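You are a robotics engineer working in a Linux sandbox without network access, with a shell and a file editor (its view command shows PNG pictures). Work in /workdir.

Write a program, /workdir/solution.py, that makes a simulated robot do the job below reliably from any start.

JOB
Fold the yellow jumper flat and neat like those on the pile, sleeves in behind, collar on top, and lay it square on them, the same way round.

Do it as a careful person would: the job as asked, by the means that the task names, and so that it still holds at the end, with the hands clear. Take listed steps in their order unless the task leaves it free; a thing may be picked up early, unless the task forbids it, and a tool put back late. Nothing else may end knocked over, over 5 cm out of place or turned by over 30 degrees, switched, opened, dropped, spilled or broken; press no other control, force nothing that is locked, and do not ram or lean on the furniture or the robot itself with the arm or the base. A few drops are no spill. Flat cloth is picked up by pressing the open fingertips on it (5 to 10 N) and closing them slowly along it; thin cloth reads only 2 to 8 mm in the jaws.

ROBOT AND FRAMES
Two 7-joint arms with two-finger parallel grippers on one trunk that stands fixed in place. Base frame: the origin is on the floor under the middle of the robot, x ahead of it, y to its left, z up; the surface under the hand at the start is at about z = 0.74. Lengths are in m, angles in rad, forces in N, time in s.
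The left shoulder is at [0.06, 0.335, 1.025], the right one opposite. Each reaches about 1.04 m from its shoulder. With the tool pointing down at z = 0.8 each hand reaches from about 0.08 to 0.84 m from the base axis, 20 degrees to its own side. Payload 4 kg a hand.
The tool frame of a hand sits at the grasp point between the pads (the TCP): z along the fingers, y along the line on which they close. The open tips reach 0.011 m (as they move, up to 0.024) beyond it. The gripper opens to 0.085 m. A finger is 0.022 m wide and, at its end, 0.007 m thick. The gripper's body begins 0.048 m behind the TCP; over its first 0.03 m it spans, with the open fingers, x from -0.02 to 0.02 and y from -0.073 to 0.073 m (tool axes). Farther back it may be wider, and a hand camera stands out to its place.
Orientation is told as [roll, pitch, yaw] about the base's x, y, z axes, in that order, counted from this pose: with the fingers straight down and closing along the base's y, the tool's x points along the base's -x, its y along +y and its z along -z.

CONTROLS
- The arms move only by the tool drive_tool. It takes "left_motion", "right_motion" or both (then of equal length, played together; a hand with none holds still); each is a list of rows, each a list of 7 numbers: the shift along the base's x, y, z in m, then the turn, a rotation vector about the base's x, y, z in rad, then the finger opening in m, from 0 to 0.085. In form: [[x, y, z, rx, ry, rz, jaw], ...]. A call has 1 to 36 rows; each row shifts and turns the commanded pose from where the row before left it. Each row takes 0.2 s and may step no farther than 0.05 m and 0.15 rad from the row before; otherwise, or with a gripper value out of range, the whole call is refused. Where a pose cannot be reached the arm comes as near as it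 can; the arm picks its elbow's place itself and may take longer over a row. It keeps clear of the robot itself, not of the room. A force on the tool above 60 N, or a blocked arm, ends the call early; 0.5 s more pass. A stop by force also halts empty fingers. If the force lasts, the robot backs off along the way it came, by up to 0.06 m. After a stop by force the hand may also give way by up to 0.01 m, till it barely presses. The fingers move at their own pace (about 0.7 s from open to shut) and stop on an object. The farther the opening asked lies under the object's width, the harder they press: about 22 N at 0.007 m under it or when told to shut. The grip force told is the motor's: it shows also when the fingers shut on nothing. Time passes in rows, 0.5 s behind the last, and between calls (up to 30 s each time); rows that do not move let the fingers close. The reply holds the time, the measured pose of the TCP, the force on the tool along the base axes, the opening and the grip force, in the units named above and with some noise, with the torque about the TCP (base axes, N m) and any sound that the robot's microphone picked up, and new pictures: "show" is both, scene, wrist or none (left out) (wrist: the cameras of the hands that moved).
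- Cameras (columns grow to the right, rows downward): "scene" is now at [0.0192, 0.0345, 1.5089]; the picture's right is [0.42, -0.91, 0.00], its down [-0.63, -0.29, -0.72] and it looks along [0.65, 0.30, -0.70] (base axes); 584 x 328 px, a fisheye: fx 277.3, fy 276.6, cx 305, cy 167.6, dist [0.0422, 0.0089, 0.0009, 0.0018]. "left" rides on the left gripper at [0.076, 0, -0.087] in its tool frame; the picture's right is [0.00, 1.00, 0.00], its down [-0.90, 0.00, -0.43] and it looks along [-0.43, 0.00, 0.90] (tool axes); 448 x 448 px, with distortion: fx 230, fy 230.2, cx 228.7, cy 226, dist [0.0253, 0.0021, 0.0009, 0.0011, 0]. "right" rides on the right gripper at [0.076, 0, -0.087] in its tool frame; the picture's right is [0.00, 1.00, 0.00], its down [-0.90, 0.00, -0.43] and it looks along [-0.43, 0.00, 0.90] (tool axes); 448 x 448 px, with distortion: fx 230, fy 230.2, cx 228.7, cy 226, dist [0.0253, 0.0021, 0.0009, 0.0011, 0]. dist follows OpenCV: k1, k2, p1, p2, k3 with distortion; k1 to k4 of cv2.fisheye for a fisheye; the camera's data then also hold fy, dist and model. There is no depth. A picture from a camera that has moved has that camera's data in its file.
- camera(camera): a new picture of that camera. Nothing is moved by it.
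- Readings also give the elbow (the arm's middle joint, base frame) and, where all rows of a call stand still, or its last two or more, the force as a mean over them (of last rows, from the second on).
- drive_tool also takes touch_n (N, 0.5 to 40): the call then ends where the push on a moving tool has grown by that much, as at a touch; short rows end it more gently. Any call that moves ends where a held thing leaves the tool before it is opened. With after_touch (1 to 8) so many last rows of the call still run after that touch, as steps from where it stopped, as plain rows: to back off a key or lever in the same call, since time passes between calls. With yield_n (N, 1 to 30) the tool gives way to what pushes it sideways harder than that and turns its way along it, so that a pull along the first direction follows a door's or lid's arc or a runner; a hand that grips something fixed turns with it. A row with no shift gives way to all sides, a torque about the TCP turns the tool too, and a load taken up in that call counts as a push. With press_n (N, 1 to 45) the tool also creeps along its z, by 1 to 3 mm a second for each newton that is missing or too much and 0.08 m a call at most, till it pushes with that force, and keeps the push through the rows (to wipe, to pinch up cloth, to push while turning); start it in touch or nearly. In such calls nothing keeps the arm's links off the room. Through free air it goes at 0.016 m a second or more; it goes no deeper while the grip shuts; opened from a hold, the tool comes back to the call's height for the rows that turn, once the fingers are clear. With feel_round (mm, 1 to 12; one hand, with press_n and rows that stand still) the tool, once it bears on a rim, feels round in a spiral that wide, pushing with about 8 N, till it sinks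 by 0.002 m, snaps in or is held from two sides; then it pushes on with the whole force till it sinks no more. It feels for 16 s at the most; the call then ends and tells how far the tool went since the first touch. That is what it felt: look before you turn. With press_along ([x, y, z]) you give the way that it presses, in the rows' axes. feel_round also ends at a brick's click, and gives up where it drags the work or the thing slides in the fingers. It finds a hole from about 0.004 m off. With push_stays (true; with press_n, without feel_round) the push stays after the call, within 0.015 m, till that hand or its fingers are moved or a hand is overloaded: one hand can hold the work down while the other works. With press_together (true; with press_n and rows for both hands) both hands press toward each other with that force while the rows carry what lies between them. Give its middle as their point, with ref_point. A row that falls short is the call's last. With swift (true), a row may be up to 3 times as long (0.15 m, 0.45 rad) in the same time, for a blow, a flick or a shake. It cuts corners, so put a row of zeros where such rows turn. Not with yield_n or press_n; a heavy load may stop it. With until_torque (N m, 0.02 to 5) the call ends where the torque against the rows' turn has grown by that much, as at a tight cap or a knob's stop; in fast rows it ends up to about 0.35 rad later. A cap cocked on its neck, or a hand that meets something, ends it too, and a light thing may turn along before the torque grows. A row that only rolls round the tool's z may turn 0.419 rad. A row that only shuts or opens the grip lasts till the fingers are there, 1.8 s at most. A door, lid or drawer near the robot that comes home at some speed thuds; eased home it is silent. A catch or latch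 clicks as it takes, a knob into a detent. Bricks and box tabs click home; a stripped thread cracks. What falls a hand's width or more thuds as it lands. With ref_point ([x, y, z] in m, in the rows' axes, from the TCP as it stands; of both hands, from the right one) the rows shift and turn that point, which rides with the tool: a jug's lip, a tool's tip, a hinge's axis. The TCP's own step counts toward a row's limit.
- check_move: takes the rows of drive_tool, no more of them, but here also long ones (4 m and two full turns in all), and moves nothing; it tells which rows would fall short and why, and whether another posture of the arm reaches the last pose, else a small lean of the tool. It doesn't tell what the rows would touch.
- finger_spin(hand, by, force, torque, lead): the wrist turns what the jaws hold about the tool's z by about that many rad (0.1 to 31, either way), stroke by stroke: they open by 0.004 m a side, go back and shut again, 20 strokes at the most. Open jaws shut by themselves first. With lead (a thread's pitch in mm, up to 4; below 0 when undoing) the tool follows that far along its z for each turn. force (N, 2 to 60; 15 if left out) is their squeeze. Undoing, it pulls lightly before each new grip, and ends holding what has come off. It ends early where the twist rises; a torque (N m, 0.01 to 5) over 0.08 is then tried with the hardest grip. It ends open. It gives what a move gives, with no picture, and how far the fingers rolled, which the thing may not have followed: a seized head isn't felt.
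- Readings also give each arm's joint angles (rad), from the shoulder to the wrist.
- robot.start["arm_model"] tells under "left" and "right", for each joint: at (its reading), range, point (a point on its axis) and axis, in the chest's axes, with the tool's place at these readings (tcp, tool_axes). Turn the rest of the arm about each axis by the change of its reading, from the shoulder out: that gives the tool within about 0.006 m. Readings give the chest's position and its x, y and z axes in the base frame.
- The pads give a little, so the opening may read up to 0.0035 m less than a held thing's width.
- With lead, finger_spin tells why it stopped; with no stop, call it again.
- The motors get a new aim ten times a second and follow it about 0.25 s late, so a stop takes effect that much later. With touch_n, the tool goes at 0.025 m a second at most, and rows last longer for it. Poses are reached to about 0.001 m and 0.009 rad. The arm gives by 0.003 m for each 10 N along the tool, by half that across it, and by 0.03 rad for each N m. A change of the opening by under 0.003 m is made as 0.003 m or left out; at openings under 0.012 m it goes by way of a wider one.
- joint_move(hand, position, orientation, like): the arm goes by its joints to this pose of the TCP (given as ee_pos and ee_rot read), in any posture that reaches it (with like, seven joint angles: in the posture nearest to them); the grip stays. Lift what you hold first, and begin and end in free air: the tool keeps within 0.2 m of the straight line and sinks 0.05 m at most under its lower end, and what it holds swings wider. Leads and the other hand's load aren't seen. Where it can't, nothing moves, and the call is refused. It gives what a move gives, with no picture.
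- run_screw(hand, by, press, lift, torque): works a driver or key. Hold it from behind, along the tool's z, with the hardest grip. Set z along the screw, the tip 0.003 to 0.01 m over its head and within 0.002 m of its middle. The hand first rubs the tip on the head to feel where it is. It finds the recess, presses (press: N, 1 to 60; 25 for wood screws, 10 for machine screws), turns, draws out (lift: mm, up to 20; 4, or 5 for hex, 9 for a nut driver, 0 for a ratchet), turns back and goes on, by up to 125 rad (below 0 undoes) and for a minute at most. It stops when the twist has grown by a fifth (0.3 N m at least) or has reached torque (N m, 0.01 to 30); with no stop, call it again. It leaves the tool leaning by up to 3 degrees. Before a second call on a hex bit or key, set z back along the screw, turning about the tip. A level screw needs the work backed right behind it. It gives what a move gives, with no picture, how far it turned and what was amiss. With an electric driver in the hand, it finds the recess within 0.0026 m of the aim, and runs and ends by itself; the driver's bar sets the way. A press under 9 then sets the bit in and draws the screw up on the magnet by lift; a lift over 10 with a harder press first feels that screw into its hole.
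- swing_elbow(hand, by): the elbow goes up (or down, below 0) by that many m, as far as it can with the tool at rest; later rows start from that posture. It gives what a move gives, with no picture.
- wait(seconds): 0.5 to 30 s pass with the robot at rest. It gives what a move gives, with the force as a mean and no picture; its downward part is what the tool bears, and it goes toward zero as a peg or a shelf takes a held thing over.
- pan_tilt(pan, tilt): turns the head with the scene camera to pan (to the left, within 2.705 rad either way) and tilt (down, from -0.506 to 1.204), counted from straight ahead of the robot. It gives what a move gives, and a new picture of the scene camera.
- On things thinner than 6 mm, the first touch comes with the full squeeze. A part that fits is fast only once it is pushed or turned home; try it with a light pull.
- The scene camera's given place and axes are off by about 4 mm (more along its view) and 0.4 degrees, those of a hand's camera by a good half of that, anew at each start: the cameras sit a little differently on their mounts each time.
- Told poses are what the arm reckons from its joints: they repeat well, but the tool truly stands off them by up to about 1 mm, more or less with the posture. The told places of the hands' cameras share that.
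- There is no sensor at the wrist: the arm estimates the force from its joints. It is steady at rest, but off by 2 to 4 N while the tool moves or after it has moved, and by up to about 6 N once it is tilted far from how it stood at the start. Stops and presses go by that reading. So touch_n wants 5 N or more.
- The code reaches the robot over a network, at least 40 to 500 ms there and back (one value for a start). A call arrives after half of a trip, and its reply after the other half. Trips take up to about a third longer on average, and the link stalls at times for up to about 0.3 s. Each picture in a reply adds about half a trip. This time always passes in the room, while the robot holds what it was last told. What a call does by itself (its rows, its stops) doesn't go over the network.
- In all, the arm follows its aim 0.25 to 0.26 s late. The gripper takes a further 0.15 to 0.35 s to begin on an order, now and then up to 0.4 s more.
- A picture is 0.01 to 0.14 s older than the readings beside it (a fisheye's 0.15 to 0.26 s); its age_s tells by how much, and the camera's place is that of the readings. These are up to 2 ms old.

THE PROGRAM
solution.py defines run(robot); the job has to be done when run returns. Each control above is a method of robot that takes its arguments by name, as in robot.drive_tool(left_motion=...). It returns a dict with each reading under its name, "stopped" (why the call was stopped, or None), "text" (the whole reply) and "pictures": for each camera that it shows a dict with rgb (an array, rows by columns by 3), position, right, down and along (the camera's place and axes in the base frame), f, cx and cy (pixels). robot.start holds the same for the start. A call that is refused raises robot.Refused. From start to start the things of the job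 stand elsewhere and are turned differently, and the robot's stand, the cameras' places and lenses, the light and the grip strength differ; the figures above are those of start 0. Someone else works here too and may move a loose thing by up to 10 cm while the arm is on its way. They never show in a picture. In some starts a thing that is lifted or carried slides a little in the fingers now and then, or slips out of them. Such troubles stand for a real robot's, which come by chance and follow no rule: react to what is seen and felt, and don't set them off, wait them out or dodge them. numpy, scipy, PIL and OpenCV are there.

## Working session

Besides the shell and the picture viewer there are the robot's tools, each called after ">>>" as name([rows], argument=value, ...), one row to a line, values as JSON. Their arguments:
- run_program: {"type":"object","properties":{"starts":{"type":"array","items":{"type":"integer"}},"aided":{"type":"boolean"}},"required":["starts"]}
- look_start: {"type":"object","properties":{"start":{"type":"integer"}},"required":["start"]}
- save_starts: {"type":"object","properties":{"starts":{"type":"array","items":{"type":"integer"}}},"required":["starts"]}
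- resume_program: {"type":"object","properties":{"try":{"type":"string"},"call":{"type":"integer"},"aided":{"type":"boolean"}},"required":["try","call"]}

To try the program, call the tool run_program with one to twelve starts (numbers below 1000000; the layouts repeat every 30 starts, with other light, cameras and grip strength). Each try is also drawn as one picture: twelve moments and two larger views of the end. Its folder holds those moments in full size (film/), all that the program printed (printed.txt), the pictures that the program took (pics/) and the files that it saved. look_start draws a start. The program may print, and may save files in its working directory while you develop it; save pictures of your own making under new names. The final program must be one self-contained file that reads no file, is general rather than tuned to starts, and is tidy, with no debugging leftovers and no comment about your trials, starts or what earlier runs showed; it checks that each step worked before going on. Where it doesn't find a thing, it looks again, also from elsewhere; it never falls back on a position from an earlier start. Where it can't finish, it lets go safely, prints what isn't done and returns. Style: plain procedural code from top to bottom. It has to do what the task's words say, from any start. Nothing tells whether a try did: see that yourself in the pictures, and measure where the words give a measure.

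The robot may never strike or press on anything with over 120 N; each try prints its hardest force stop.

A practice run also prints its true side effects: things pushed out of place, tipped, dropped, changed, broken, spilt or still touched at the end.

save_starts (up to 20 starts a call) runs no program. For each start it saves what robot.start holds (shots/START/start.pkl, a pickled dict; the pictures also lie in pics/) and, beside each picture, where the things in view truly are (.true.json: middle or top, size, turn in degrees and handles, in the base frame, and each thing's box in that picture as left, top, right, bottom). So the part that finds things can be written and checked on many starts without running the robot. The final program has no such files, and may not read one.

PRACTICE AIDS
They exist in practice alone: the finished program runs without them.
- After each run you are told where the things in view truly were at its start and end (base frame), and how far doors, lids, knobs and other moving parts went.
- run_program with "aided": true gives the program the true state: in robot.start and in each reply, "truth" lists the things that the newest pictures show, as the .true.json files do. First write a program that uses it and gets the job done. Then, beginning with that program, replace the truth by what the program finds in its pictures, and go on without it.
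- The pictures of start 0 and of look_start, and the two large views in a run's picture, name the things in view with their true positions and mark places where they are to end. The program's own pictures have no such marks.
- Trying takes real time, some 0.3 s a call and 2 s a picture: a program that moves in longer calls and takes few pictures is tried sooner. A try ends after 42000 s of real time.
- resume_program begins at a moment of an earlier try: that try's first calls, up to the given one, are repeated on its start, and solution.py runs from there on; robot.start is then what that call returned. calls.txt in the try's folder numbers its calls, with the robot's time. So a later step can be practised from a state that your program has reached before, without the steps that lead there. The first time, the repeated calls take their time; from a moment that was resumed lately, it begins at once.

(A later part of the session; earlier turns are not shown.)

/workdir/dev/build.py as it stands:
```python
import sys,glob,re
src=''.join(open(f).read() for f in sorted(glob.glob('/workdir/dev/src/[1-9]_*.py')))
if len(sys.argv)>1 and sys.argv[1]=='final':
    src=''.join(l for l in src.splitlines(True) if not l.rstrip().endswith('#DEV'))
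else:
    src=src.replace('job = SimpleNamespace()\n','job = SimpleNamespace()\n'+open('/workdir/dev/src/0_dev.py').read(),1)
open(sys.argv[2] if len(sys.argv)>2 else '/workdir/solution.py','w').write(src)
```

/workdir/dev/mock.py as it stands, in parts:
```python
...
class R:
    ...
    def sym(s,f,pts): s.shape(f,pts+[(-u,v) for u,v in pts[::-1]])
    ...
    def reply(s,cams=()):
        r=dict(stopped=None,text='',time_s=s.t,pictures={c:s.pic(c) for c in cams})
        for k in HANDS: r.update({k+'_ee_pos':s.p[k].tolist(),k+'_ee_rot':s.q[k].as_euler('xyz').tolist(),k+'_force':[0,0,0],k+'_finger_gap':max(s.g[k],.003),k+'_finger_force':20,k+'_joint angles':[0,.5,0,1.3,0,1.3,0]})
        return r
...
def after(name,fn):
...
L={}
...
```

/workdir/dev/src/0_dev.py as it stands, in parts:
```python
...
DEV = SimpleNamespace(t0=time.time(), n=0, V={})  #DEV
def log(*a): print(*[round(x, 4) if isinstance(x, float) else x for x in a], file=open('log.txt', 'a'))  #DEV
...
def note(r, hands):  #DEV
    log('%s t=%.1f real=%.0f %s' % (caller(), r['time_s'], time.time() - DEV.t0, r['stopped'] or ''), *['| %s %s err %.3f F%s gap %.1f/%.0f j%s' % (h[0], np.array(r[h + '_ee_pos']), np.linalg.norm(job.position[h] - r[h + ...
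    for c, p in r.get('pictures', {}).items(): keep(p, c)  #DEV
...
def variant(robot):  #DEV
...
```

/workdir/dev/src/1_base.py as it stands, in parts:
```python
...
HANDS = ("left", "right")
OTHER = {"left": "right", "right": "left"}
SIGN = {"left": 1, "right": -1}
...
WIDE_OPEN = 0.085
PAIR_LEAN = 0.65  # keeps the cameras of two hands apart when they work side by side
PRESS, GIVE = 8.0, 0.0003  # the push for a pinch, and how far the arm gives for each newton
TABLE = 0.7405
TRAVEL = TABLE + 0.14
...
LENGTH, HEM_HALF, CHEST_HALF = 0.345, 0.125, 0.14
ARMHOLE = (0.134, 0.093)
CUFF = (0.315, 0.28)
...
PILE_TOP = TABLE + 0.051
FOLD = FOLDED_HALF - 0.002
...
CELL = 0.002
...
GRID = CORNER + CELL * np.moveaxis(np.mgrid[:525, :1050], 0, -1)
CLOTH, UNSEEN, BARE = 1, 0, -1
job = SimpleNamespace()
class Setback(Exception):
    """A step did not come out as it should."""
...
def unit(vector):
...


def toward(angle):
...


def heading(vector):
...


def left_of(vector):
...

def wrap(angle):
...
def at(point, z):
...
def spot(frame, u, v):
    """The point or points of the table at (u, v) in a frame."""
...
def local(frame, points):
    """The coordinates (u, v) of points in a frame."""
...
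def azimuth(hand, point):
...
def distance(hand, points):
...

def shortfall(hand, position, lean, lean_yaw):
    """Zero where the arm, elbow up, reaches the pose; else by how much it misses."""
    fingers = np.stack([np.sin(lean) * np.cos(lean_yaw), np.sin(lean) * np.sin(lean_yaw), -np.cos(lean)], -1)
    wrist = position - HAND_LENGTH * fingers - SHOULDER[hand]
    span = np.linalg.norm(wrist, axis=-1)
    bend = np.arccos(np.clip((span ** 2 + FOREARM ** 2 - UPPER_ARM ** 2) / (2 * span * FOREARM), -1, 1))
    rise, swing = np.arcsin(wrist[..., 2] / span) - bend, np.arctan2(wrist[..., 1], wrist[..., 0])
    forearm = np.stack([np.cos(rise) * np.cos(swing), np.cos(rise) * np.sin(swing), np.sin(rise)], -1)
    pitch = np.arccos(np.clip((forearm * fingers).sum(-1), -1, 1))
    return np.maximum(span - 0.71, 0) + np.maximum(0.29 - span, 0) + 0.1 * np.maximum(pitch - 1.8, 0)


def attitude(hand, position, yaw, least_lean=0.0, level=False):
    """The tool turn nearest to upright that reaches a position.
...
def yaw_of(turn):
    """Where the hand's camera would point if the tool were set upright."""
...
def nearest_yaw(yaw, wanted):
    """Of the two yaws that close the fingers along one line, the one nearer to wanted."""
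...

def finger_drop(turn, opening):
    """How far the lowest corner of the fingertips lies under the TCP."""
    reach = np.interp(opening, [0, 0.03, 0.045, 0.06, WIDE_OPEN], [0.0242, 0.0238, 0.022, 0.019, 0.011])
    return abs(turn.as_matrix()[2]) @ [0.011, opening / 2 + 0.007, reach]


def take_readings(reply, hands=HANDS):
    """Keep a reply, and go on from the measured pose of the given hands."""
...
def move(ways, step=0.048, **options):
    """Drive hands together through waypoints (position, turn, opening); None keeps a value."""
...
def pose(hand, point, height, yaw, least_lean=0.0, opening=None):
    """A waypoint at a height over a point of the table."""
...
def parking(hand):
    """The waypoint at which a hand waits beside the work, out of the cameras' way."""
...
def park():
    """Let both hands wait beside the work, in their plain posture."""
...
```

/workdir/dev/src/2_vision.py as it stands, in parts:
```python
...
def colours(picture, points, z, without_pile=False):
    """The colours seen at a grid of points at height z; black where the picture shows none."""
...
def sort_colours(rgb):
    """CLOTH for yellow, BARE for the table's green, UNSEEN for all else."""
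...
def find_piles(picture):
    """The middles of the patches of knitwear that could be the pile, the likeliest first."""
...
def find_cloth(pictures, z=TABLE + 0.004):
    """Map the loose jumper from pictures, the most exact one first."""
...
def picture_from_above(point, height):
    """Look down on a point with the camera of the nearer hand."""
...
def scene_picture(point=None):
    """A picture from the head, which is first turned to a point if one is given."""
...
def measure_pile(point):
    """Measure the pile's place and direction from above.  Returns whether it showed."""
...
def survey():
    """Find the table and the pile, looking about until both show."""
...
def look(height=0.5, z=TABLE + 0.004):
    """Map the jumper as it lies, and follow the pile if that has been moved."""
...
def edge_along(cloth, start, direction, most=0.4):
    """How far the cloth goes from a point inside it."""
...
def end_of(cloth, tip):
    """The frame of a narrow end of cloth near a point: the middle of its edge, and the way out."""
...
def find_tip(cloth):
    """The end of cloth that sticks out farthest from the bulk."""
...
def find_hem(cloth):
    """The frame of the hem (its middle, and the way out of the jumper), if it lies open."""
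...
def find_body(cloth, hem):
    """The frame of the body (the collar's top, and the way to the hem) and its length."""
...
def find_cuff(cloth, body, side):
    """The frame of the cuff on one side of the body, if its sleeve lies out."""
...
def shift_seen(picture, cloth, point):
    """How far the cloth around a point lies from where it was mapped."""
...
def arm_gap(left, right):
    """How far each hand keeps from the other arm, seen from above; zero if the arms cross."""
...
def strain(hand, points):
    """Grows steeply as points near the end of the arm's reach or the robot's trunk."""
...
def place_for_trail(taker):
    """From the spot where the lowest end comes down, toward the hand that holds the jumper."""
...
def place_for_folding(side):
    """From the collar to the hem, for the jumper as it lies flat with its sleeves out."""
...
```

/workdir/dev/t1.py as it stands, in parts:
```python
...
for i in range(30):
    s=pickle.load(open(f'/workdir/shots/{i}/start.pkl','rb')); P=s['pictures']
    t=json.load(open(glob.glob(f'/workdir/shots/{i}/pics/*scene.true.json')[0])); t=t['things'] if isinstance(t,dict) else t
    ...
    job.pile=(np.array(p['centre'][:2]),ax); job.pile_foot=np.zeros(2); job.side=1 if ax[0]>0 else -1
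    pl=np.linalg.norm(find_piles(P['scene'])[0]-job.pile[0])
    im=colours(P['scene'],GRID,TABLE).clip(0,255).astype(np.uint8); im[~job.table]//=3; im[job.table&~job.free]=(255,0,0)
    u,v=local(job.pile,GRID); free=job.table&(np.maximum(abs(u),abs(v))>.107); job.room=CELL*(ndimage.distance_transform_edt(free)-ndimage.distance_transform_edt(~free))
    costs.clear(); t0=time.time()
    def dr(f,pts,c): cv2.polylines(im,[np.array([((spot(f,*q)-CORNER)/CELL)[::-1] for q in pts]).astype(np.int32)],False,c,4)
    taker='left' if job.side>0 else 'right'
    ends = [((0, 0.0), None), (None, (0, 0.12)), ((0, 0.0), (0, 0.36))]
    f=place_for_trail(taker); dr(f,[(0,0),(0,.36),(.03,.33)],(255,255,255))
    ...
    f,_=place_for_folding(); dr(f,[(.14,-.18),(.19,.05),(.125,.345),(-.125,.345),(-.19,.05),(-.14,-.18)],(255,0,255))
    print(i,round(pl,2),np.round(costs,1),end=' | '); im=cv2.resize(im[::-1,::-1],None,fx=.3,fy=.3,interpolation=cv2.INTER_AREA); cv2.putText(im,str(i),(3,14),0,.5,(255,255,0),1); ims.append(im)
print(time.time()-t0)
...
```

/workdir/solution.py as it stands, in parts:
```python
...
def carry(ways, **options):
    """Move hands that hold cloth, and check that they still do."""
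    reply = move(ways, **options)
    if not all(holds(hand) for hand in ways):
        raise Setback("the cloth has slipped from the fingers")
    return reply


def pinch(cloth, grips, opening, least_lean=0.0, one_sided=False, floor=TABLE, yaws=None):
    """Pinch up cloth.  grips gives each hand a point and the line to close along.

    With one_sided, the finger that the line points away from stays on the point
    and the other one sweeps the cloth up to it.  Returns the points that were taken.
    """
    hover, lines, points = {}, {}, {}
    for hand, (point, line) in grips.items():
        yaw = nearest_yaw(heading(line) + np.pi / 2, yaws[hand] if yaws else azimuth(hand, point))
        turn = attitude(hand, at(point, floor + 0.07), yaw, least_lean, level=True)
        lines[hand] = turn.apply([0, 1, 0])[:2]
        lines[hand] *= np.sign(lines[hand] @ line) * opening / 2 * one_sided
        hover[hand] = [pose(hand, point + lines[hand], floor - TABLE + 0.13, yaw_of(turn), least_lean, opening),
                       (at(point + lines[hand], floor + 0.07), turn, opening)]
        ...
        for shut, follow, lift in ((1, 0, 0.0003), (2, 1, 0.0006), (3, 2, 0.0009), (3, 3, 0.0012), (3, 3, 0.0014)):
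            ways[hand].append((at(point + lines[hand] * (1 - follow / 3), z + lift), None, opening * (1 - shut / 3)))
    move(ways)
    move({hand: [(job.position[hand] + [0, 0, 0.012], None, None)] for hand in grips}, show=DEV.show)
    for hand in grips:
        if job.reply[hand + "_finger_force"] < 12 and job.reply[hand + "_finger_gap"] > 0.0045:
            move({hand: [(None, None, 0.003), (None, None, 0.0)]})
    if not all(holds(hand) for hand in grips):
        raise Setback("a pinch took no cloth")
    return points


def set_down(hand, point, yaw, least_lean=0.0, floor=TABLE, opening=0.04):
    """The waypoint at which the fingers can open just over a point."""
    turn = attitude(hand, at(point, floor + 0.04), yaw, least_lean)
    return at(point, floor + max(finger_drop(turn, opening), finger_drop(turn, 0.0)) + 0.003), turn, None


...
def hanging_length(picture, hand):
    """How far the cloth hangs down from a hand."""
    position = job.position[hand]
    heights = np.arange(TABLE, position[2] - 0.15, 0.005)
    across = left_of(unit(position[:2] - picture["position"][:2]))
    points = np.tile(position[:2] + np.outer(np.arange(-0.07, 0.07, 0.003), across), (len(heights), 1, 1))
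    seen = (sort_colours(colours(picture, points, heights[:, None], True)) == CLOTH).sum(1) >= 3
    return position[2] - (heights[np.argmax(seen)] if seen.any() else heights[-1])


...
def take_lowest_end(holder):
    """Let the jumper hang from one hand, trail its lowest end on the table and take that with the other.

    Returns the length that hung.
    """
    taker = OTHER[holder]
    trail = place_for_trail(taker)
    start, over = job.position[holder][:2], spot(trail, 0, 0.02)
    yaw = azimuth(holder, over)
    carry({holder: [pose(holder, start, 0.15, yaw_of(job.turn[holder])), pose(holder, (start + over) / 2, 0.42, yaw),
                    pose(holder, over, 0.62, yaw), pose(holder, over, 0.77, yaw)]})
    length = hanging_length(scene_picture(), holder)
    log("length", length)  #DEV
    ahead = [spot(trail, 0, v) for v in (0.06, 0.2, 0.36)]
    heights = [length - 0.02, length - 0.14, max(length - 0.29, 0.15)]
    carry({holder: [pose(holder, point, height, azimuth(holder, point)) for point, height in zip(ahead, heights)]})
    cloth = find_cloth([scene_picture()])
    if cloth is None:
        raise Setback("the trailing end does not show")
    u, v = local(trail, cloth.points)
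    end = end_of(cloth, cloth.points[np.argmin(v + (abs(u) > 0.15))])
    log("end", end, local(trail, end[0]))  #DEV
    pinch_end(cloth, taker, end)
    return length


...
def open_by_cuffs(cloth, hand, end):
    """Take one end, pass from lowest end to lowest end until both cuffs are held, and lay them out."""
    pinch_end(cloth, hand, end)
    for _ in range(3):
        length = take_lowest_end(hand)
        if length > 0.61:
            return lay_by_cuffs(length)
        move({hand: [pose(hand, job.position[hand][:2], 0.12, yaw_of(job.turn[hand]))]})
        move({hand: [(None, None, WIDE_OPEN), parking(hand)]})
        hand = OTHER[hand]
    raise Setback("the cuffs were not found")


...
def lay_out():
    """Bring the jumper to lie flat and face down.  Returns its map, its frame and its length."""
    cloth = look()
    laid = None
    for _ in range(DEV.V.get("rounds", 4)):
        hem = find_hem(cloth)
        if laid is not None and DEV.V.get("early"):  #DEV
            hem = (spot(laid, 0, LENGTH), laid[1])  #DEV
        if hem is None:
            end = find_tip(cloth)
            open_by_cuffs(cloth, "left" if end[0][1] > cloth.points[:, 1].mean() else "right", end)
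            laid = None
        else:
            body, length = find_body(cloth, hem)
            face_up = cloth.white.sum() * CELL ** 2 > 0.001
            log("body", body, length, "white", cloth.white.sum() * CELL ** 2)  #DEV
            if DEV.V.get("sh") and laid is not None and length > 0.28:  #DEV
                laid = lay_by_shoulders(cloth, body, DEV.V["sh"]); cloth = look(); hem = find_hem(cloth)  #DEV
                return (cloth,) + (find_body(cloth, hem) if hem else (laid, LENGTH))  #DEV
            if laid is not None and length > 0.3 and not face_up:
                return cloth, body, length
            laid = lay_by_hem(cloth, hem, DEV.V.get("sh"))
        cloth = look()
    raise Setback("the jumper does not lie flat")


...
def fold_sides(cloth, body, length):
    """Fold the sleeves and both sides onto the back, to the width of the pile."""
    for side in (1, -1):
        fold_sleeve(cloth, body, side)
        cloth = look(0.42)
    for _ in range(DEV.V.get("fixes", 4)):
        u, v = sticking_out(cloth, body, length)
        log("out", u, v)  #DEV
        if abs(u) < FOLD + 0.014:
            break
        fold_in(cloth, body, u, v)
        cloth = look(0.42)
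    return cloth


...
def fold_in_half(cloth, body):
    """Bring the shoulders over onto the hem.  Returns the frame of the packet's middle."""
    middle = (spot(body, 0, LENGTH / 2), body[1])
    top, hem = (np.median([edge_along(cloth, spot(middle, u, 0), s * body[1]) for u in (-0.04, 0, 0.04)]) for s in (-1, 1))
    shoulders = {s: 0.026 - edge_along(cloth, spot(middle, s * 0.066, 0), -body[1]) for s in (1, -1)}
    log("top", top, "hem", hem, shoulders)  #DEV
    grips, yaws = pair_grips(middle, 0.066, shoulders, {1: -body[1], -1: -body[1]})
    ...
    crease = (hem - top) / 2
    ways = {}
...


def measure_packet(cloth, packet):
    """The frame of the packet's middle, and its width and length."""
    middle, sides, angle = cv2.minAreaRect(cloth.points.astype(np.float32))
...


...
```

```bash
cd /workdir; cat > dev/src/3_steps.py <<'E'
# ---------------------------------------------------------------- handling cloth

def holds(hand):
    return job.reply[hand + "_finger_gap"] > 0.0008


def carry(ways, **options):
    """Move hands that hold cloth, and check that they still do."""
    reply = move(ways, **options)
    if not all(holds(hand) for hand in ways):
        raise Setback("the cloth has slipped from the fingers")
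    return reply


def tips_at(point, z, turn):
    """Where the TCP stands, at height z, when the fingertips are over a point."""
    return at(point + 0.018 * turn.apply([0, 0, 1])[:2], z)


def twist_of(hand):
    """How far the wrist is turned from its plain posture."""
    return wrap(yaw_of(job.turn[hand]) - azimuth(hand, job.position[hand]))


def press_down(hands, idle):
    """Bring fingertips that nearly touch to push on the cloth with the force for a pinch."""
    for _ in range(4):
        missing = {hand: PRESS + idle[hand] - job.reply[hand + "_force"][2] for hand in hands}
        if max(map(abs, missing.values())) < 2:
            break
        move({hand: [(job.position[hand] - [0, 0, 1.1 * GIVE * missing[hand]], None, None)] for hand in hands})


def pinch(cloth, grips, opening, least_lean=0.0, one_sided=False, yaws=None, thickness=0.0, tilt=0.0):
    """Pinch up cloth.  grips gives each hand a point and the line to close along.

    With one_sided, the finger that the line points away from stays on the point and the
    other one, lowered by tilt, sweeps the cloth up to it.  Returns the points that were taken.
    """
    hover, lines, points = {}, {}, {}
    for hand, (point, line) in grips.items():
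        yaw = nearest_yaw(heading(line) + np.pi / 2, yaws[hand] if yaws else azimuth(hand, point))
        turn = attitude(hand, at(point, TABLE + 0.07), yaw, least_lean, level=True)
        closing = turn.apply([0, 1, 0])[:2]
        closing *= np.sign(closing @ line)
        lines[hand] = closing * opening / 2 * one_sided
        turn = Rotation.from_rotvec(tilt * at(left_of(closing), 0.0)) * turn
        above = pose(hand, point + lines[hand], 0.14, yaw_of(turn), least_lean, opening)
        halfway = (job.position[hand] + above[0]) / 2
        middle_yaw = azimuth(hand, halfway) + (twist_of(hand) + wrap(yaw_of(turn) - azimuth(hand, point))) / 2
        hover[hand] = [(halfway, attitude(hand, halfway, middle_yaw), opening), above,
                       (tips_at(point + lines[hand], TABLE + 0.07, turn), turn, opening)]
    reply = move(hover, show="wrist")
    ways = {}
    for hand, (point, _) in grips.items():
        points[hand] = point + shift_seen(reply["pictures"][hand], cloth, point)
        z = TABLE + thickness + finger_drop(job.turn[hand], opening) - 0.0005
        ways[hand] = [(tips_at(points[hand] + lines[hand], z + gap, job.turn[hand]), None, None) for gap in (0.012, 0)]
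    move(ways)
    press_down(grips, {hand: reply[hand + "_force"][2] for hand in grips})
    for hand in grips:
        # The tips reach out as they close, and they begin a row later than the arm.
        ways[hand] = [(job.position[hand] + at(-lines[hand] * follow / 3, finger_reach(opening * (1 - follow / 3))
                                               - finger_reach(opening)), None, opening * (1 - shut / 3))
                      for shut, follow in ((1, 0), (2, 1), (3, 2), (3, 3), (3, 3))]
    move(ways)
    move({hand: [(job.position[hand] + [0, 0, 0.012], None, None)] for hand in grips}, show=DEV.show)
    for hand in grips:
        if job.reply[hand + "_finger_force"] < 12 and job.reply[hand + "_finger_gap"] > 0.0045:
            move({hand: [(None, None, 0.003), (None, None, 0.0)]})
    if not all(holds(hand) for hand in grips):
        raise Setback("a pinch took no cloth")
    return points


def set_down(hand, point, yaw, least_lean=0.0, floor=TABLE):
    """The waypoint at which the fingers can open just over a point."""
    turn = attitude(hand, at(point, floor + 0.04), yaw, least_lean)
    return tips_at(point, floor + max(finger_drop(turn, 0.03), finger_drop(turn, 0.0)) + 0.003, turn), turn, None


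def let_go(hands, opening=0.04, onward=None):
    """Open the fingers and take the hands up; moving onward first tips a standing pleat over."""
    ways = {}
    for hand in hands:
        start = job.position[hand]
        ways[hand] = [(None, None, opening), (None, None, None), (None, None, None)]
        if onward:
            ways[hand] += [(start + at(far * onward[hand], up), None, None) for far, up in ((0.018, 0.002), (0.036, 0.008))]
            start = ways[hand][-1][0]
        ways[hand] += [(start + [0, 0, 0.04], None, None), (at(start, max(TRAVEL + 0.01, start[2] + 0.05)), None, None)]
    move(ways)


def turn_over(cloth, flaps, opening=0.032, least_lean=0.0, yaws=None, floor=TABLE + 0.002, lines=None, swing=0.0):
    """Turn flaps over like pages.  flaps gives each hand a point near an edge and its goal."""
    lines = lines or {hand: unit(point - goal) for hand, (point, goal) in flaps.items()}
    points = pinch(cloth, {hand: (flaps[hand][0], lines[hand]) for hand in flaps}, opening, least_lean, True, yaws, tilt=0.03)
    ways = {}
    for hand, (point, goal) in flaps.items():
        travel, yaw = goal - point, yaw_of(job.turn[hand])
        ways[hand] = [pose(hand, points[hand] + travel * (1 - np.cos(angle)) / 2,
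                           0.032 + 0.4 * np.linalg.norm(travel) * np.sin(angle), yaw + swing * angle / np.pi, least_lean)
                      for angle in (0.7, 1.3, 1.9, 2.5)]
        ways[hand].append(set_down(hand, points[hand] + travel, yaw + swing, least_lean, floor))
    carry(ways, show=DEV.scene)
    let_go(list(flaps), 0.022, {hand: unit(goal - point) for hand, (point, goal) in flaps.items()})


def put_down():
    """After a setback: lower onto free table whatever is still held, and let go."""
    holding = [hand for hand in HANDS if job.opening[hand] == 0 and holds(hand)]
    high = sorted((hand for hand in holding if job.position[hand][2] > TABLE + 0.07), key=lambda h: -job.position[h][2])
    for hand in HANDS:
        if hand not in high[:1] and job.opening[hand] < WIDE_OPEN:
            let_go([hand], 0.05)
            move({hand: [parking(hand)]})
    for hand in high[:1]:
        free = GRID[job.room > min(0.22, job.room.max() - 0.02)]
        point = free[np.argmin(np.linalg.norm(free - job.position[hand][:2], axis=1) + strain(hand, free))]
        here, yaw = job.position[hand][:2], azimuth(hand, point)
        move({hand: [pose(hand, here, 0.6, azimuth(hand, here)), pose(hand, point, 0.72, yaw), pose(hand, point, 0.09, yaw)]})
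        let_go([hand], WIDE_OPEN)


# ---------------------------------------------------------------- opening the jumper

def hanging_length(picture, hand):
    """How far the cloth hangs down from a hand."""
    position = job.position[hand]
    heights = np.arange(TABLE - 0.05, position[2] - 0.15, 0.005)
    across = left_of(unit(position[:2] - picture["position"][:2]))
    points = np.tile(position[:2] + np.outer(np.arange(-0.1, 0.1, 0.003), across), (len(heights), 1, 1))
    seen = (sort_colours(colours(picture, points, heights[:, None], True)) == CLOTH).sum(1) >= 3
    seen = ndimage.binary_opening(seen, np.ones(10))
    return position[2] - (heights[np.argmax(seen)] if seen.any() else heights[-1])


def pinch_ends(cloth, ends, side):
    """Pinch across narrow ends, and note how each hand is turned to its end."""
    yaws = {}
    for hand, (tip, axis) in ends.items():
        most = 0.9 * (distance(hand, tip) < 0.68)
        yaws[hand] = azimuth(hand, tip) + np.clip(wrap(heading(side * axis) - azimuth(hand, tip)), -most, most)
    pinch(cloth, {hand: (spot(end, 0, -0.02), left_of(end[1])) for hand, end in ends.items()}, 0.056, yaws=yaws)
    job.end_yaw.update({hand: yaw_of(job.turn[hand]) - heading(end[1]) for hand, end in ends.items()})


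def take_lowest_end(holder, side):
    """Let the jumper hang from one hand, trail its lowest end on the table and take that with the other.

    Returns the length that hung.
    """
    taker = OTHER[holder]
    trail = place_for_trail(taker)
    start, over = job.position[holder][:2], spot(trail, 0, 0.02)
    yaw = azimuth(holder, over)
    carry({holder: [pose(holder, start, 0.15, yaw_of(job.turn[holder])), pose(holder, (start + over) / 2, 0.32, yaw),
                    pose(holder, over, 0.45, yaw)]})
    carry({holder: [pose(holder, over, height, yaw) for height in (0.55, 0.66, 0.77)]}, step=0.03)
    lengths = [hanging_length(scene_picture(), holder) for _ in range(4)]
    length = min(np.mean(lengths), 0.72)
    log("length", np.array(lengths))  #DEV
    ahead = [spot(trail, 0, v) for v in (0.04, 0.2, 0.34)]
    heights = [length - 0.01, length - 0.13, max(length - 0.26, 0.15)]
    carry({holder: [pose(holder, point, height, azimuth(holder, point)) for point, height in zip(ahead, heights)]})
    cloth = find_cloth([scene_picture()])
    u, v = local(trail, cloth.points) if cloth else np.ones((2, 1))
    v = v + (abs(u) > 0.15)
    if not -0.15 < v.min() < 0.18:
        raise Setback("the trailing end does not show")
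    end = end_of(cloth, cloth.points[np.argmin(v)])
    log("end", end, local(trail, end[0]))  #DEV
    pinch_ends(cloth, {taker: end}, side)
    return length


def lay_by_cuffs(half, side):
    """Stretch the jumper between its cuffs and lay it down doubled, its top half underneath."""
    place = place_for_folding(side)
    path = [(half - 0.1, 0.05, 0.42), (half, -0.08, 0.42), (half, -0.08, 0.335), (half, 0.14, 0.14), (half, 0.25, 0.06)]
    ways = {}
    for hand in HANDS:
        sign, here = side * SIGN[hand], job.position[hand]
        cuff = spot(place, sign * (half - 0.005), CUFF[1])
        along_sleeve = heading(cuff - spot(place, sign * ARMHOLE[0], ARMHOLE[1]))
        twist = np.clip(wrap(along_sleeve + job.end_yaw[hand] - azimuth(hand, cuff)), -2.0, 2.0)
        ways[hand] = [pose(hand, here[:2], max(here[2] - TABLE, 0.2), yaw_of(job.turn[hand]))]
        for (u, v, height), turn in zip(path, [(twist_of(hand) + twist) / 2] + [twist] * 4):
            point = spot(place, sign * u, v)
            ways[hand].append(pose(hand, point, height, azimuth(hand, point) + turn))
        ways[hand].append(set_down(hand, cuff, azimuth(hand, cuff) + twist))
    carry({hand: way[:3] for hand, way in ways.items()}, show=DEV.scene)
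    carry({hand: way[3:] for hand, way in ways.items()}, show=DEV.scene)
    let_go(HANDS, 0.05)
    job.middle = spot(place, 0, 0.12)


def open_by_cuffs(cloth, hand, end, side):
    """Take one end, pass from lowest end to lowest end until both cuffs are held, and lay them out."""
    pinch_ends(cloth, {hand: end}, side)
    for _ in range(3):
        length = take_lowest_end(hand, side)
        if length > 0.6:
            return lay_by_cuffs(DEV.V.get("half", 0.32), side)
        move({hand: [pose(hand, job.position[hand][:2], 0.12, yaw_of(job.turn[hand]))]})
        move({hand: [(None, None, WIDE_OPEN), parking(hand)]})
        hand = OTHER[hand]
    raise Setback("the cuffs were not found")


def pair_at(frame, u, v):
    """For each hand, the side of the frame on which it works when both work at u and v."""
    side = max((1, -1), key=lambda s: arm_gap(spot(frame, s * u, v), spot(frame, -s * u, v)))
    return {hand: side * SIGN[hand] for hand in HANDS}


def inward_yaws(frame, sides):
    return {hand: heading(-sides[hand] * left_of(frame[1])) for hand in HANDS}


def open_out(cloth, hem, length):
    """Turn the lower half of the doubled jumper over, so that it lies at full length."""
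    sides = pair_at(hem, 0.1, 0)
    flaps = {hand: (spot(hem, side * 0.1, -0.024), spot(hem, side * 0.102, 0.012 - 2 * length)) for hand, side in sides.items()}
    turn_over(cloth, flaps, 0.034, 0.3, inward_yaws(hem, sides), TABLE)


def lay_out():
    """Bring the jumper to lie flat and face down with its sleeves out.  Returns its map and its frame."""
    side = 1 if job.pile[1] @ unit(job.pile[0]) > 0 else -1
    for _ in range(DEV.V.get("rounds", 5)):
        try:
            cloth = look()
            hem = find_hem(cloth)
            if hem is not None:
                body, length = find_body(cloth, hem)
                face_up = cloth.white.sum() * CELL ** 2 > 0.002
                log("body", body, length, "white", cloth.white.sum() * CELL ** 2)  #DEV
                if not face_up and length > 0.3:
                    return cloth, body, length
                if not face_up and 0.14 < length < 0.26:
                    open_out(cloth, hem, length)
                    continue
            end = find_tip(cloth)
            open_by_cuffs(cloth, "left" if end[0][1] > cloth.points[:, 1].mean() else "right", end, side)
        except Setback as setback:
            print(setback); log("SETBACK", setback)
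            put_down()
    raise Setback("the jumper does not lie flat")


# ---------------------------------------------------------------- folding

def hand_for(*points):
    return min(HANDS, key=lambda hand: sum(strain(hand, point) + 0.1 * distance(hand, point) for point in points))


def hands_for(first, second):
    """The hands for two flaps (point, goal) that are turned together, or None if they cannot be."""
    options = []
    for flaps in (dict(zip(HANDS, (first, second))), dict(zip(HANDS, (second, first)))):
        gap = min(arm_gap(*points) for points in zip(*flaps.values()))
        effort = max(strain(hand, point) for hand in HANDS for point in flaps[hand])
        options.append((gap if effort < 0.8 else 0, flaps))
    gap, flaps = max(options, key=lambda option: option[0])
    return flaps if gap > 0.12 else None


def edge_flap(cloth, body, side, v, bite=0.023):
    """The point near the side's edge at v, and where it lands when the side is folded in."""
    edge = min(edge_along(cloth, spot(body, 0, v), side * left_of(body[1])), CHEST_HALF + 0.008)
    log("edge", side, v, edge)  #DEV
    return spot(body, side * (edge - bite), v), spot(body, side * (2 * FOLD - edge + bite - 0.002), v)


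def cuff_flap(cloth, body, side, goal):
    cuff = find_cuff(cloth, body, side)
    if cuff is None:
        raise Setback("a cuff does not show")
    log("cuff", side, local(body, cuff[0]), local((0 * body[0], body[1]), cuff[1]))  #DEV
    return spot(cuff, 0, -0.028), spot(body, side * goal[0], goal[1]), cuff[1]


def flip_sleeve(cloth, body, side, goal, root):
    """Turn a sleeve over onto the back; root is where its armhole then lies."""
    grip, goal, axis = cuff_flap(cloth, body, side, goal)
    swing = wrap(heading(goal - spot(body, side * root, ARMHOLE[1])) - heading(-axis))
    hand = hand_for(grip, goal)
    turn_over(cloth, {hand: (grip, goal)}, 0.038, yaws={hand: azimuth(hand, goal) - swing / 2}, lines={hand: axis}, swing=swing,
              floor=TABLE + 0.003)


def fold_flaps(cloth, body, side, levels, together):
    flaps = together and hands_for(*[edge_flap(cloth, body, side, v) for v in levels])
    if flaps:
        turn_over(cloth, flaps)
        return look(0.42)
    for v in levels:
        flap = edge_flap(cloth, body, side, v)
        turn_over(cloth, {hand_for(*flap): flap})
        cloth = look(0.42)
    return cloth


def fold_sides(cloth, body, length):
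    """Fold the sleeves and both sides onto the back, to the width of the pile."""
    kind, hem = DEV.V.get("V", 2), length - 0.02
    if kind in (2, 3):
        for side in (1, -1):
            flip_sleeve(cloth, body, side, (-0.03, 0.275), ARMHOLE[0])
            cloth = look(0.42)
    for side in (1, -1):
        if kind == 1:
            flip_sleeve(cloth, body, side, (-0.085, 0.295), 0.045)
            cloth = fold_flaps(look(0.42), body, side, [hem], False)
        elif kind == 6:
            cloth = fold_flaps(cloth, body, side, [hem], False)
            flip_sleeve(cloth, body, side, (-0.065, 0.315), 0.045)
            cloth = look(0.42)
        else:
            cloth = fold_flaps(cloth, body, side, [0.075, hem], kind != 2)
        if kind == 4:
            flip_sleeve(cloth, body, side, (-0.035, 0.31), 0.045)
            cloth = look(0.42)
        if kind == 5:
            grip, goal, axis = cuff_flap(cloth, body, side, (0.035, 0.315))
            hand, swing = hand_for(grip, goal), wrap(heading(body[1]) - heading(axis))
            pinch(cloth, {hand: (grip, axis)}, 0.038, one_sided=True, tilt=0.03)
            yaw = yaw_of(job.turn[hand])
            carry({hand: [pose(hand, (grip + goal) / 2, 0.1, yaw + swing / 2), pose(hand, goal, 0.06, yaw + swing),
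                          set_down(hand, goal, yaw + swing, floor=TABLE + 0.004)]})
            let_go([hand], 0.03)
            cloth = look(0.42)
    return cloth


def fold_in_half(cloth, body):
    """Bring the shoulders over onto the hem.  Returns the frame of the packet's middle."""
    middle = (spot(body, 0, LENGTH / 2), body[1])
    top, hem = (np.median([edge_along(cloth, spot(middle, u, 0), s * body[1]) for u in (-0.04, 0, 0.04)]) for s in (-1, 1))
    crease, sides = (hem - top) / 2, pair_at(body, 0.066, 0)
    flaps = {}
    for hand, side in sides.items():
        v = 0.025 - edge_along(cloth, spot(middle, side * 0.066, 0), -body[1])
        flaps[hand] = spot(middle, side * 0.066, v), spot(middle, side * 0.066, 2 * crease - v + 0.004)
    log("top", top, "hem", hem, flaps)  #DEV
    turn_over(cloth, flaps, 0.034, DEV.V.get("lean", PAIR_LEAN), inward_yaws(body, sides), TABLE + 0.005)
    job.middle = spot(middle, 0, (crease + hem) / 2)
    return job.middle, body[1]


def measure_packet(cloth, packet):
    """The frame of the packet's middle, and its width and length."""
    middle, sides, angle = cv2.minAreaRect(cloth.points.astype(np.float32))
    turn = wrap(4 * (np.radians(angle) - heading(packet[1]))) / 4
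    frame = (np.array(middle), toward(heading(packet[1]) + turn))
    size = np.ptp(local(frame, cloth.points), axis=1)
    log("packet", frame, size, "fill", len(cloth.points) * CELL ** 2 / size.prod())  #DEV
    return frame, size


def lay_on_pile(cloth, packet):
    """Take the packet by its collar end, through all layers, and lay it on the pile."""
    packet, size = measure_packet(cloth, packet)
    kind, axis, sides = DEV.V.get("T", 1), packet[1], pair_at(packet, 0.06, 0.08)
    if kind in (1, 2):
        bite = 0.03 if kind == 1 else 0.026
        grips = {hand: (spot(packet, side * 0.062, edge_along(cloth, spot(packet, side * 0.062, 0), axis) - bite), axis)
                 for hand, side in sides.items()}
        lean = DEV.V.get("lean", PAIR_LEAN)
        points = pinch(cloth, grips, 0.042, lean, kind == 1, inward_yaws(packet, sides), 0.004, 0.1 * (kind == 1))
    else:
        grips, v, lean = {}, size[1] / 2 - 0.035, 0.0
        for hand, side in sides.items():
            edge = edge_along(cloth, spot(packet, 0, v), side * left_of(axis))
            grips[hand] = spot(packet, side * (edge - (0.03 if kind == 3 else 0.02)), v), side * left_of(axis)
        points = pinch(cloth, grips, 0.042, 0.0, kind == 3, None, 0.004, 0.14)
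    turn, height = wrap(heading(job.pile[1]) - heading(axis)), PILE_TOP - TABLE
    ways = {}
    for hand, point in points.items():
        u, v = local(packet, point)
        yaw, drop = yaw_of(job.turn[hand]), v + size[1] / 2
        ways[hand] = [pose(hand, spot(packet, u, v - 0.03), 0.09, yaw, lean), pose(hand, spot(packet, u, v - 0.08), height + 0.2, yaw, lean),
                      pose(hand, spot(job.pile, u, -0.085), height + 0.2, yaw + turn, lean),
                      pose(hand, spot(job.pile, u, -0.075), height + drop + 0.015, yaw + turn, lean),
                      pose(hand, spot(job.pile, u, v - 0.045), height + 0.085, yaw + turn, lean),
                      set_down(hand, spot(job.pile, u, v), yaw + turn, lean, PILE_TOP + 0.002)]
        if kind > 2:
            apart = Rotation.from_rotvec(0.14 * sides[hand] * at(-toward(heading(axis) + turn / 2), 0))
            for i, pitch in enumerate((0.3, 0.6, 0.6, 0.6, 0.45, 0.2)):
                position, _, _ = ways[hand][i]
                ways[hand][i] = position + [0, 0, 0.003], apart * attitude(hand, position, yaw + turn * (i > 1), pitch), None
    carry({hand: way[:3] for hand, way in ways.items()}, show=DEV.scene)
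    carry({hand: way[3:] for hand, way in ways.items()}, show=DEV.show)
    let_go(HANDS, 0.04)


def run(robot):
    job.robot, job.position, job.turn, job.end_yaw = robot, {}, {}, {}
    job.opening = {hand: WIDE_OPEN for hand in HANDS}
    take_readings(robot.start)
    job.middle = (job.position["left"][:2] + job.position["right"][:2]) / 2
    DEV.V = variant(robot); DEV.show, DEV.scene = "wrist", "scene"; log(DEV.V)  #DEV
    survey()
    try:
        cloth, body, length = lay_out()
        cloth = fold_sides(cloth, body, length)
        packet = fold_in_half(cloth, body)
        cloth = look(0.35, TABLE + 0.01)
        measure_pile(job.pile[0])
        lay_on_pile(cloth, packet)
    except Setback as setback:
        print(setback); log("SETBACK", setback)
        put_down()
    park()
    picture_from_above(job.pile[0], 0.3)
    park()
    print("real", round(time.time() - DEV.t0))  #DEV


E
python3 - <<'E'
p='/workdir/dev/src/1_base.py'; s=open(p).read()
s=s.replace('''def finger_drop(turn, opening):
    """How far the lowest corner of the fingertips lies under the TCP."""
    reach = np.interp(opening, [0, 0.03, 0.045, 0.06, WIDE_OPEN], [0.0242, 0.0238, 0.022, 0.019, 0.011])
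    return abs(turn.as_matrix()[2]) @ [0.011, opening / 2 + 0.007, reach]
''','''def finger_reach(opening):
    """How far the fingertips reach beyond the TCP."""
    return np.interp(opening, [0, 0.03, 0.045, 0.06, WIDE_OPEN], [0.0242, 0.0238, 0.022, 0.019, 0.011])


def finger_drop(turn, opening):
    """How far the lowest corner of the fingertips lies under the TCP."""
    return abs(turn.as_matrix()[2]) @ [0.011, opening / 2 + 0.007, finger_reach(opening)]
''')
open(p,'w').write(s)
p='/workdir/dev/t1.py'; s=open(p).read()
a=s.index("    ends = ["); b=s.index("    print(i,")
s=s[:a]+'''    f=place_for_trail(taker); dr(f,[(0,0),(0,.34),(.03,.31)],(255,255,255))
    f=place_for_folding(job.side); dr(f,[(.047,0),(.128,.04),(.33,.27),(.3,.3),(.14,.145),(.125,.345),(-.125,.345),(-.14,.145),(-.3,.3),(-.33,.27),(-.128,.04),(-.047,0),(.047,0)],(255,0,255))
'''+s[b:]
s=s.replace("pl=np.linalg.norm(find_piles(P['scene'])[0]-job.pile[0])","pl=0").replace("free=job.table&","free=job.free&")
open(p,'w').write(s)
E
cat > dev/src/4_var.py <<'E'
VARIANTS = {  #DEV
 21: dict(V=1, T=1), 16: dict(V=2, T=2), 19: dict(V=3, T=3), 6: dict(V=4, T=4), 12: dict(V=5, T=1, lean=0.5), 25: dict(V=6, T=3),  #DEV
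 18: dict(V=3, T=1, half=0.33), 22: dict(V=4, T=3, half=0.33), 28: dict(V=1, T=4, half=0.33), 0: dict(V=2, T=1), 17: dict(V=3, T=3), 10: dict(V=5, T=2, half=0.31)}  #DEV
E
python3 dev/build.py dev dev/sol.py; python3 dev/t1.py
```

```text
0 0 [ 1.4 12.8] | 1 0 [0.1 0.8] | 2 0 [0.1 2.4] | 3 0 [ 2.6 13.8] | 4 0 [0.2 2.6] | 5 0 [0.1 2.2] | 6 0 [0.1 3. ] | 7 0 [0.1 1. ] | 8 0 [ 2.  15.7] | 9 0 [ 2.4 12.3] | 10 0 [0.1 1.9] | 11 0 [0.7 6.1] | 12 0 [0.1 0.5] | 13 0 [1.2 4.2] | 14 0 [0.  0.4] | 15 0 [ 1.2 12.3] | 16 0 [0.  0.5] | 17 0 [0.  0.1] | 18 0 [0.1 0.5] | 19 0 [0.  0.3] | 20 0 [0.8 7.4] | 21 0 [0.  0.3] | 22 0 [0.1 0.3] | 23 0 [0.1 1.6] | 24 0 [0.1 3. ] | 25 0 [0.1 0.6] | 26 0 [ 1.5 12.3] | 27 0 [0.5 4.5] | 28 0 [0.1 0.5] | 29 0 [0.3 3.3] | 0.6834151744842529
```

View /workdir/dev/a.png

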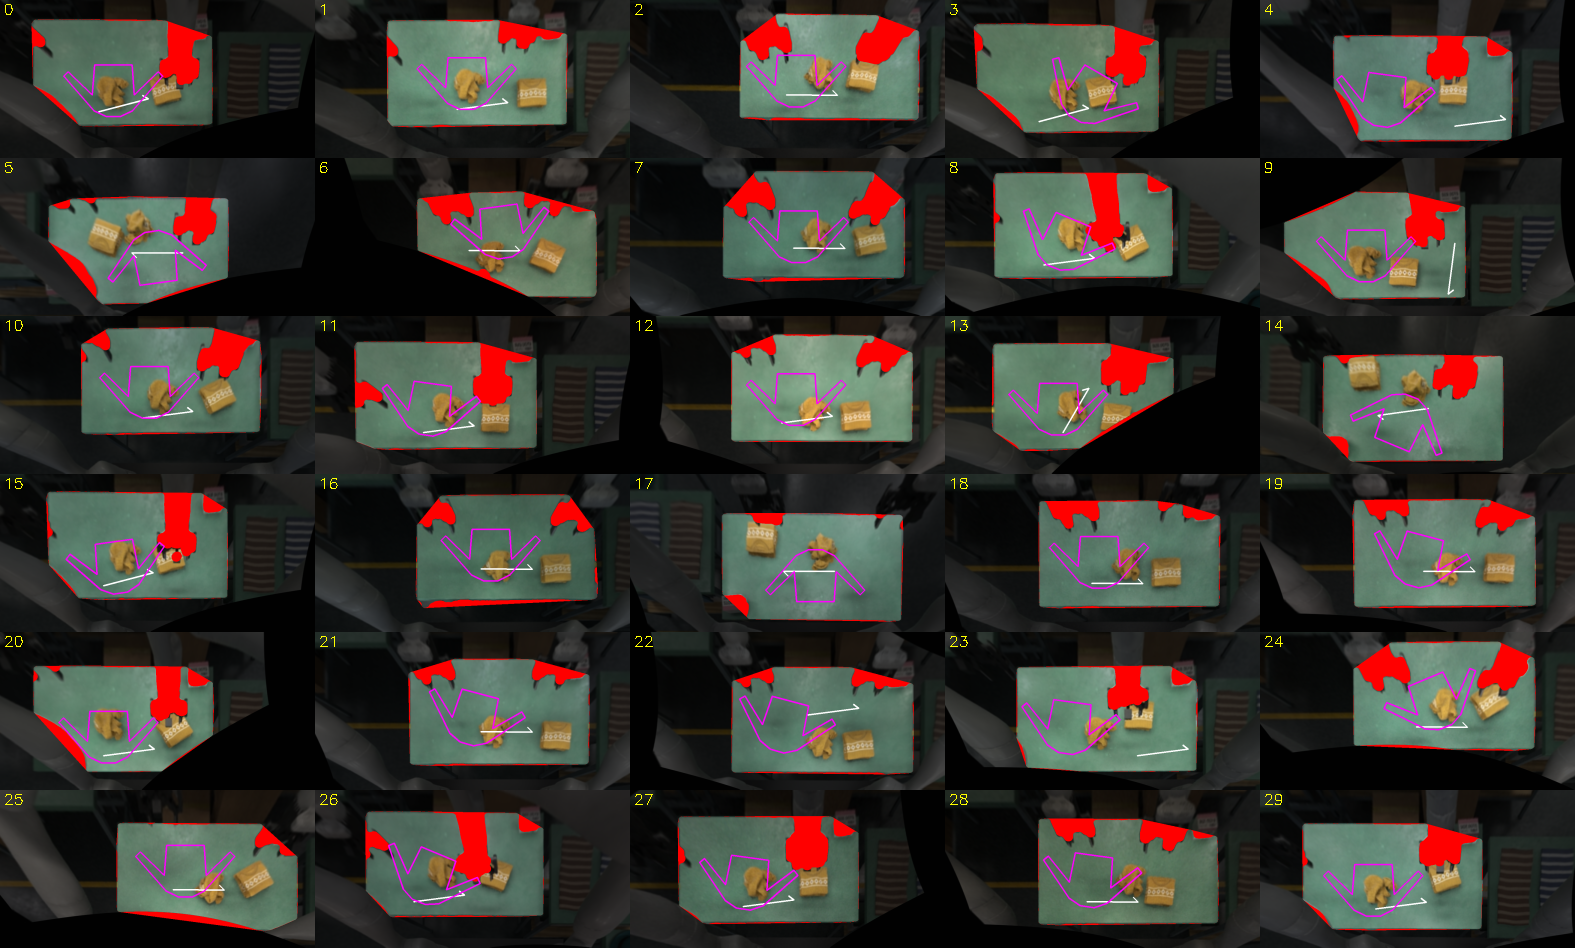

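```bash
cd /workdir; cat > dev/hooks.py <<'E'
after('place_for_trail',lambda r,*a:L.update(trail=r))
after('hanging_length',lambda r,*a:rb.sym(L['trail'],[(.022,.02),(.05,.2),(.05,.3)]))
after('place_for_folding',lambda r,*a:L.update(body=r))
after('lay_by_cuffs',lambda r,*a:rb.sym(L['body'],[(.125,-.045),(.135,.045),(.335,.275),(.3,.3),(.14,.15)]))
BODY=[(.125,.345),(.14,.145),(.3,.3),(.335,.275),(.128,.04),(.047,0)]
after('open_out',lambda r,*a:rb.sym(L['body'],BODY))
after('fold_sides',lambda r,*a:(rb.sym(L['body'],[(.088,.345),(.088,.02),(.047,0)]),r.__dict__.update(sol.look().__dict__)))
after('fold_in_half',lambda r,*a:rb.sym(L['body'],[(.088,.345),(.088,.17)]))
E
sed -i "s/k+'_force':\[0,0,0\]/k+'_force':[0,0,8*(s.p[k][2]<.79)]/" dev/mock.py; sed -i 's/free=job.free&/free=job.table\&/' dev/t1.py
python3 dev/mock.py 21 16 19 6 12 25 18 22 28 0 17 10 2>&1 | tail -30
```

```text
                                    ~~^^^^^^
  File "<string>", line 6, in <lambda>
KeyError: 'body'
Traceback (most recent call last):
  File "/workdir/dev/mock.py", line 78, in <module>
    try: sol.run(rb)
         ~~~~~~~^^^^
  File "/workdir/dev/sol.py", line 1035, in run
    cloth, body, length = lay_out()
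                          ~~~~~~~^^
  File "/workdir/dev/sol.py", line 871, in lay_out
    open_out(cloth, hem, length)
    ~~~~~~~~^^^^^^^^^^^^^^^^^^^^
  File "/workdir/dev/mock.py", line 72, in new
    def new(*a,**k): r=old(*a,**k); fn(r,*a); return r
                                    ~~^^^^^^
  File "<string>", line 6, in <lambda>
KeyError: 'body'
21 t 22 held 6 far {} near {}
16 t 24 held 7 far {} near {}
19 t 23 held 6 far {} near {}
6 t 24 held 7 far {} near {}
12 t 25 held 7 far {} near {}
25 t 24 held 6 far {} near {}
18 t 25 held 7 far {} near {}
22 t 24 held 7 far {} near {'pinch pile': 0.005}
28 t 24 held 6 far {} near {'turn_over pile': 0.004}
0 t 28 held 7 far {} near {}
17 t 25 held 6 far {'let_go': 0.752} near {}
10 t 24 held 6 far {'pinch': 0.732} near {}
```

```bash
cd /workdir; grep -n 'def ' dev/sol.py | awk -F'def ' '{print $2}' | cut -d'(' -f1 | sort | uniq -d; ls dev/src; grep '^hem' /tmp/mock/log.txt; grep -h '^hem' runs/008*/log.txt | awk '{printf "%s ",$NF}'
```

```text
0_dev.py
1_base.py
2_vision.py
3_steps.py
4_var.py
hem [0.692 0.147 0.431] score 0.9345
0.5277 0.9526 0.9616 0.9615 0.5258 0.8591 0.885 0.5262 0.9165 0.7751 0.5153 0.553 0.7791 0.9125 0.5255 0.867 0.7279 0.5159 0.5183 0.5178 0.8236 0.8406 0.5264 0.7377 0.7058 0.6849 0.5237 0.6864 0.6475 0.7314 0.911 0.5891 0.5218 0.5322 0.8307 0.8588 0.5557 0.5724 0.9117 0.9591 0.6967 0.5099 0.6582 0.6869 0.685 0.876 0.7745 
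```

```bash
cd /workdir; python3 dev/mock.py 21 2>&1 | head -30; cut -c1-150 /tmp/mock/log.txt | head -30; wc -l dev/src/*
```

```text
Traceback (most recent call last):
  File "/workdir/dev/mock.py", line 78, in <module>
    try: sol.run(rb)
         ~~~~~~~^^^^
  File "/workdir/dev/sol.py", line 1035, in run
    cloth, body, length = lay_out()
                          ~~~~~~~^^
  File "/workdir/dev/sol.py", line 871, in lay_out
    open_out(cloth, hem, length)
    ~~~~~~~~^^^^^^^^^^^^^^^^^^^^
  File "/workdir/dev/mock.py", line 72, in new
    def new(*a,**k): r=old(*a,**k); fn(r,*a); return r
                                    ~~^^^^^^
  File "<string>", line 6, in <lambda>
KeyError: 'body'
21 t 22 held 6 far {} near {}
{'V': 1, 'T': 1, 'layout': 21}
set_posture t=0.0 real=0  | l [0.42 0.5  1.08] err 0.000 F[0, 0, 0] gap 85.0/20 j[0.0, 0.5, 0.0, 1.3, 0.0, 1.3, 0.0]
set_posture t=0.0 real=0  | r [ 0.42 -0.5   1.08] err 0.000 F[0, 0, 0] gap 85.0/20 j[0.0, 0.5, 0.0, 1.3, 0.0, 1.3, 0.0]
park t=1.5 real=0  | l [0.33  0.549 1.06 ] err 0.000 F[0, 0, 0] gap 85.0/20 j[0.0, 0.5, 0.0, 1.3, 0.0, 1.3, 0.0] | r [ 0.33  -0.551  1.06 ] err 0.000 
measure_pile t=3.0 real=0  | r [ 0.372 -0.383  1.02 ] err 0.000 F[0, 0, 0] gap 85.0/20 j[0.0, 0.5, 0.0, 1.3, 0.0, 1.3, 0.0]
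park t=4.3 real=0  | l [0.33  0.549 1.06 ] err 0.000 F[0, 0, 0] gap 85.0/20 j[0.0, 0.5, 0.0, 1.3, 0.0, 1.3, 0.0] | r [ 0.33  -0.551  1.06 ] err 0.000 
pile (array([ 0.439, -0.401]), array([ 0.999, -0.053]))
look t=7.2 real=1  | r [ 0.435 -0.051  1.14 ] err 0.000 F[0, 0, 0] gap 85.0/20 j[0.0, 0.5, 0.0, 1.3, 0.0, 1.3, 0.0]
park t=10.1 real=1  | l [0.33  0.533 1.06 ] err 0.000 F[0, 0, 0] gap 85.0/20 j[0.0, 0.5, 0.0, 1.3, 0.0, 1.3, 0.0] | r [ 0.33  -0.567  1.06 ] err 0.000
hem [ 0.566 -0.023  6.192] score 0.9216
body (array([ 0.386, -0.006]), array([ 0.996, -0.091])) 0.183 white 0.0
pinch t=14.4 real=1  | l [0.569 0.083 0.81 ] err 0.000 F[0, 0, 0] gap 34.0/20 j[0.0, 0.5, 0.0, 1.3, 0.0, 1.3, 0.0] | r [ 0.55  -0.127  0.81 ] err 0.00
shift [-0. -0.] agreement 0.9150799
shift [-0. -0.] agreement 0.8838463
pinch t=15.3 real=1  | l [0.569 0.083 0.766] err 0.000 F[0, 0, 8] gap 34.0/20 j[0.0, 0.5, 0.0, 1.3, 0.0, 1.3, 0.0] | r [ 0.55  -0.127  0.766] err 0.00
pinch t=16.8 real=1  | l [0.553 0.084 0.767] err 0.000 F[0, 0, 8] gap 3.0/20 j[0.0, 0.5, 0.0, 1.3, 0.0, 1.3, 0.0] | r [ 0.533 -0.125  0.767] err 0.000
pinch t=17.5 real=1  | l [0.553 0.084 0.779] err 0.000 F[0, 0, 8] gap 3.0/20 j[0.0, 0.5, 0.0, 1.3, 0.0, 1.3, 0.0] | r [ 0.533 -0.125  0.779] err 0.000
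turn_over t=20.2 real=1  | l [0.224 0.116 0.77 ] err 0.000 F[0, 0, 8] gap 3.0/20 j[0.0, 0.5, 0.0, 1.3, 0.0, 1.3, 0.0] | r [ 0.204 -0.097  0.77 ] err 0
let_go t=22.3 real=1  | l [0.188 0.12  0.89 ] err 0.000 F[0, 0, 0] gap 22.0/20 j[0.0, 0.5, 0.0, 1.3, 0.0, 1.3, 0.0] | r [ 0.168 -0.094  0.89 ] err 0.0
   19 dev/src/0_dev.py
  259 dev/src/1_base.py
  350 dev/src/2_vision.py
  421 dev/src/3_steps.py
    3 dev/src/4_var.py
 1052 total
```

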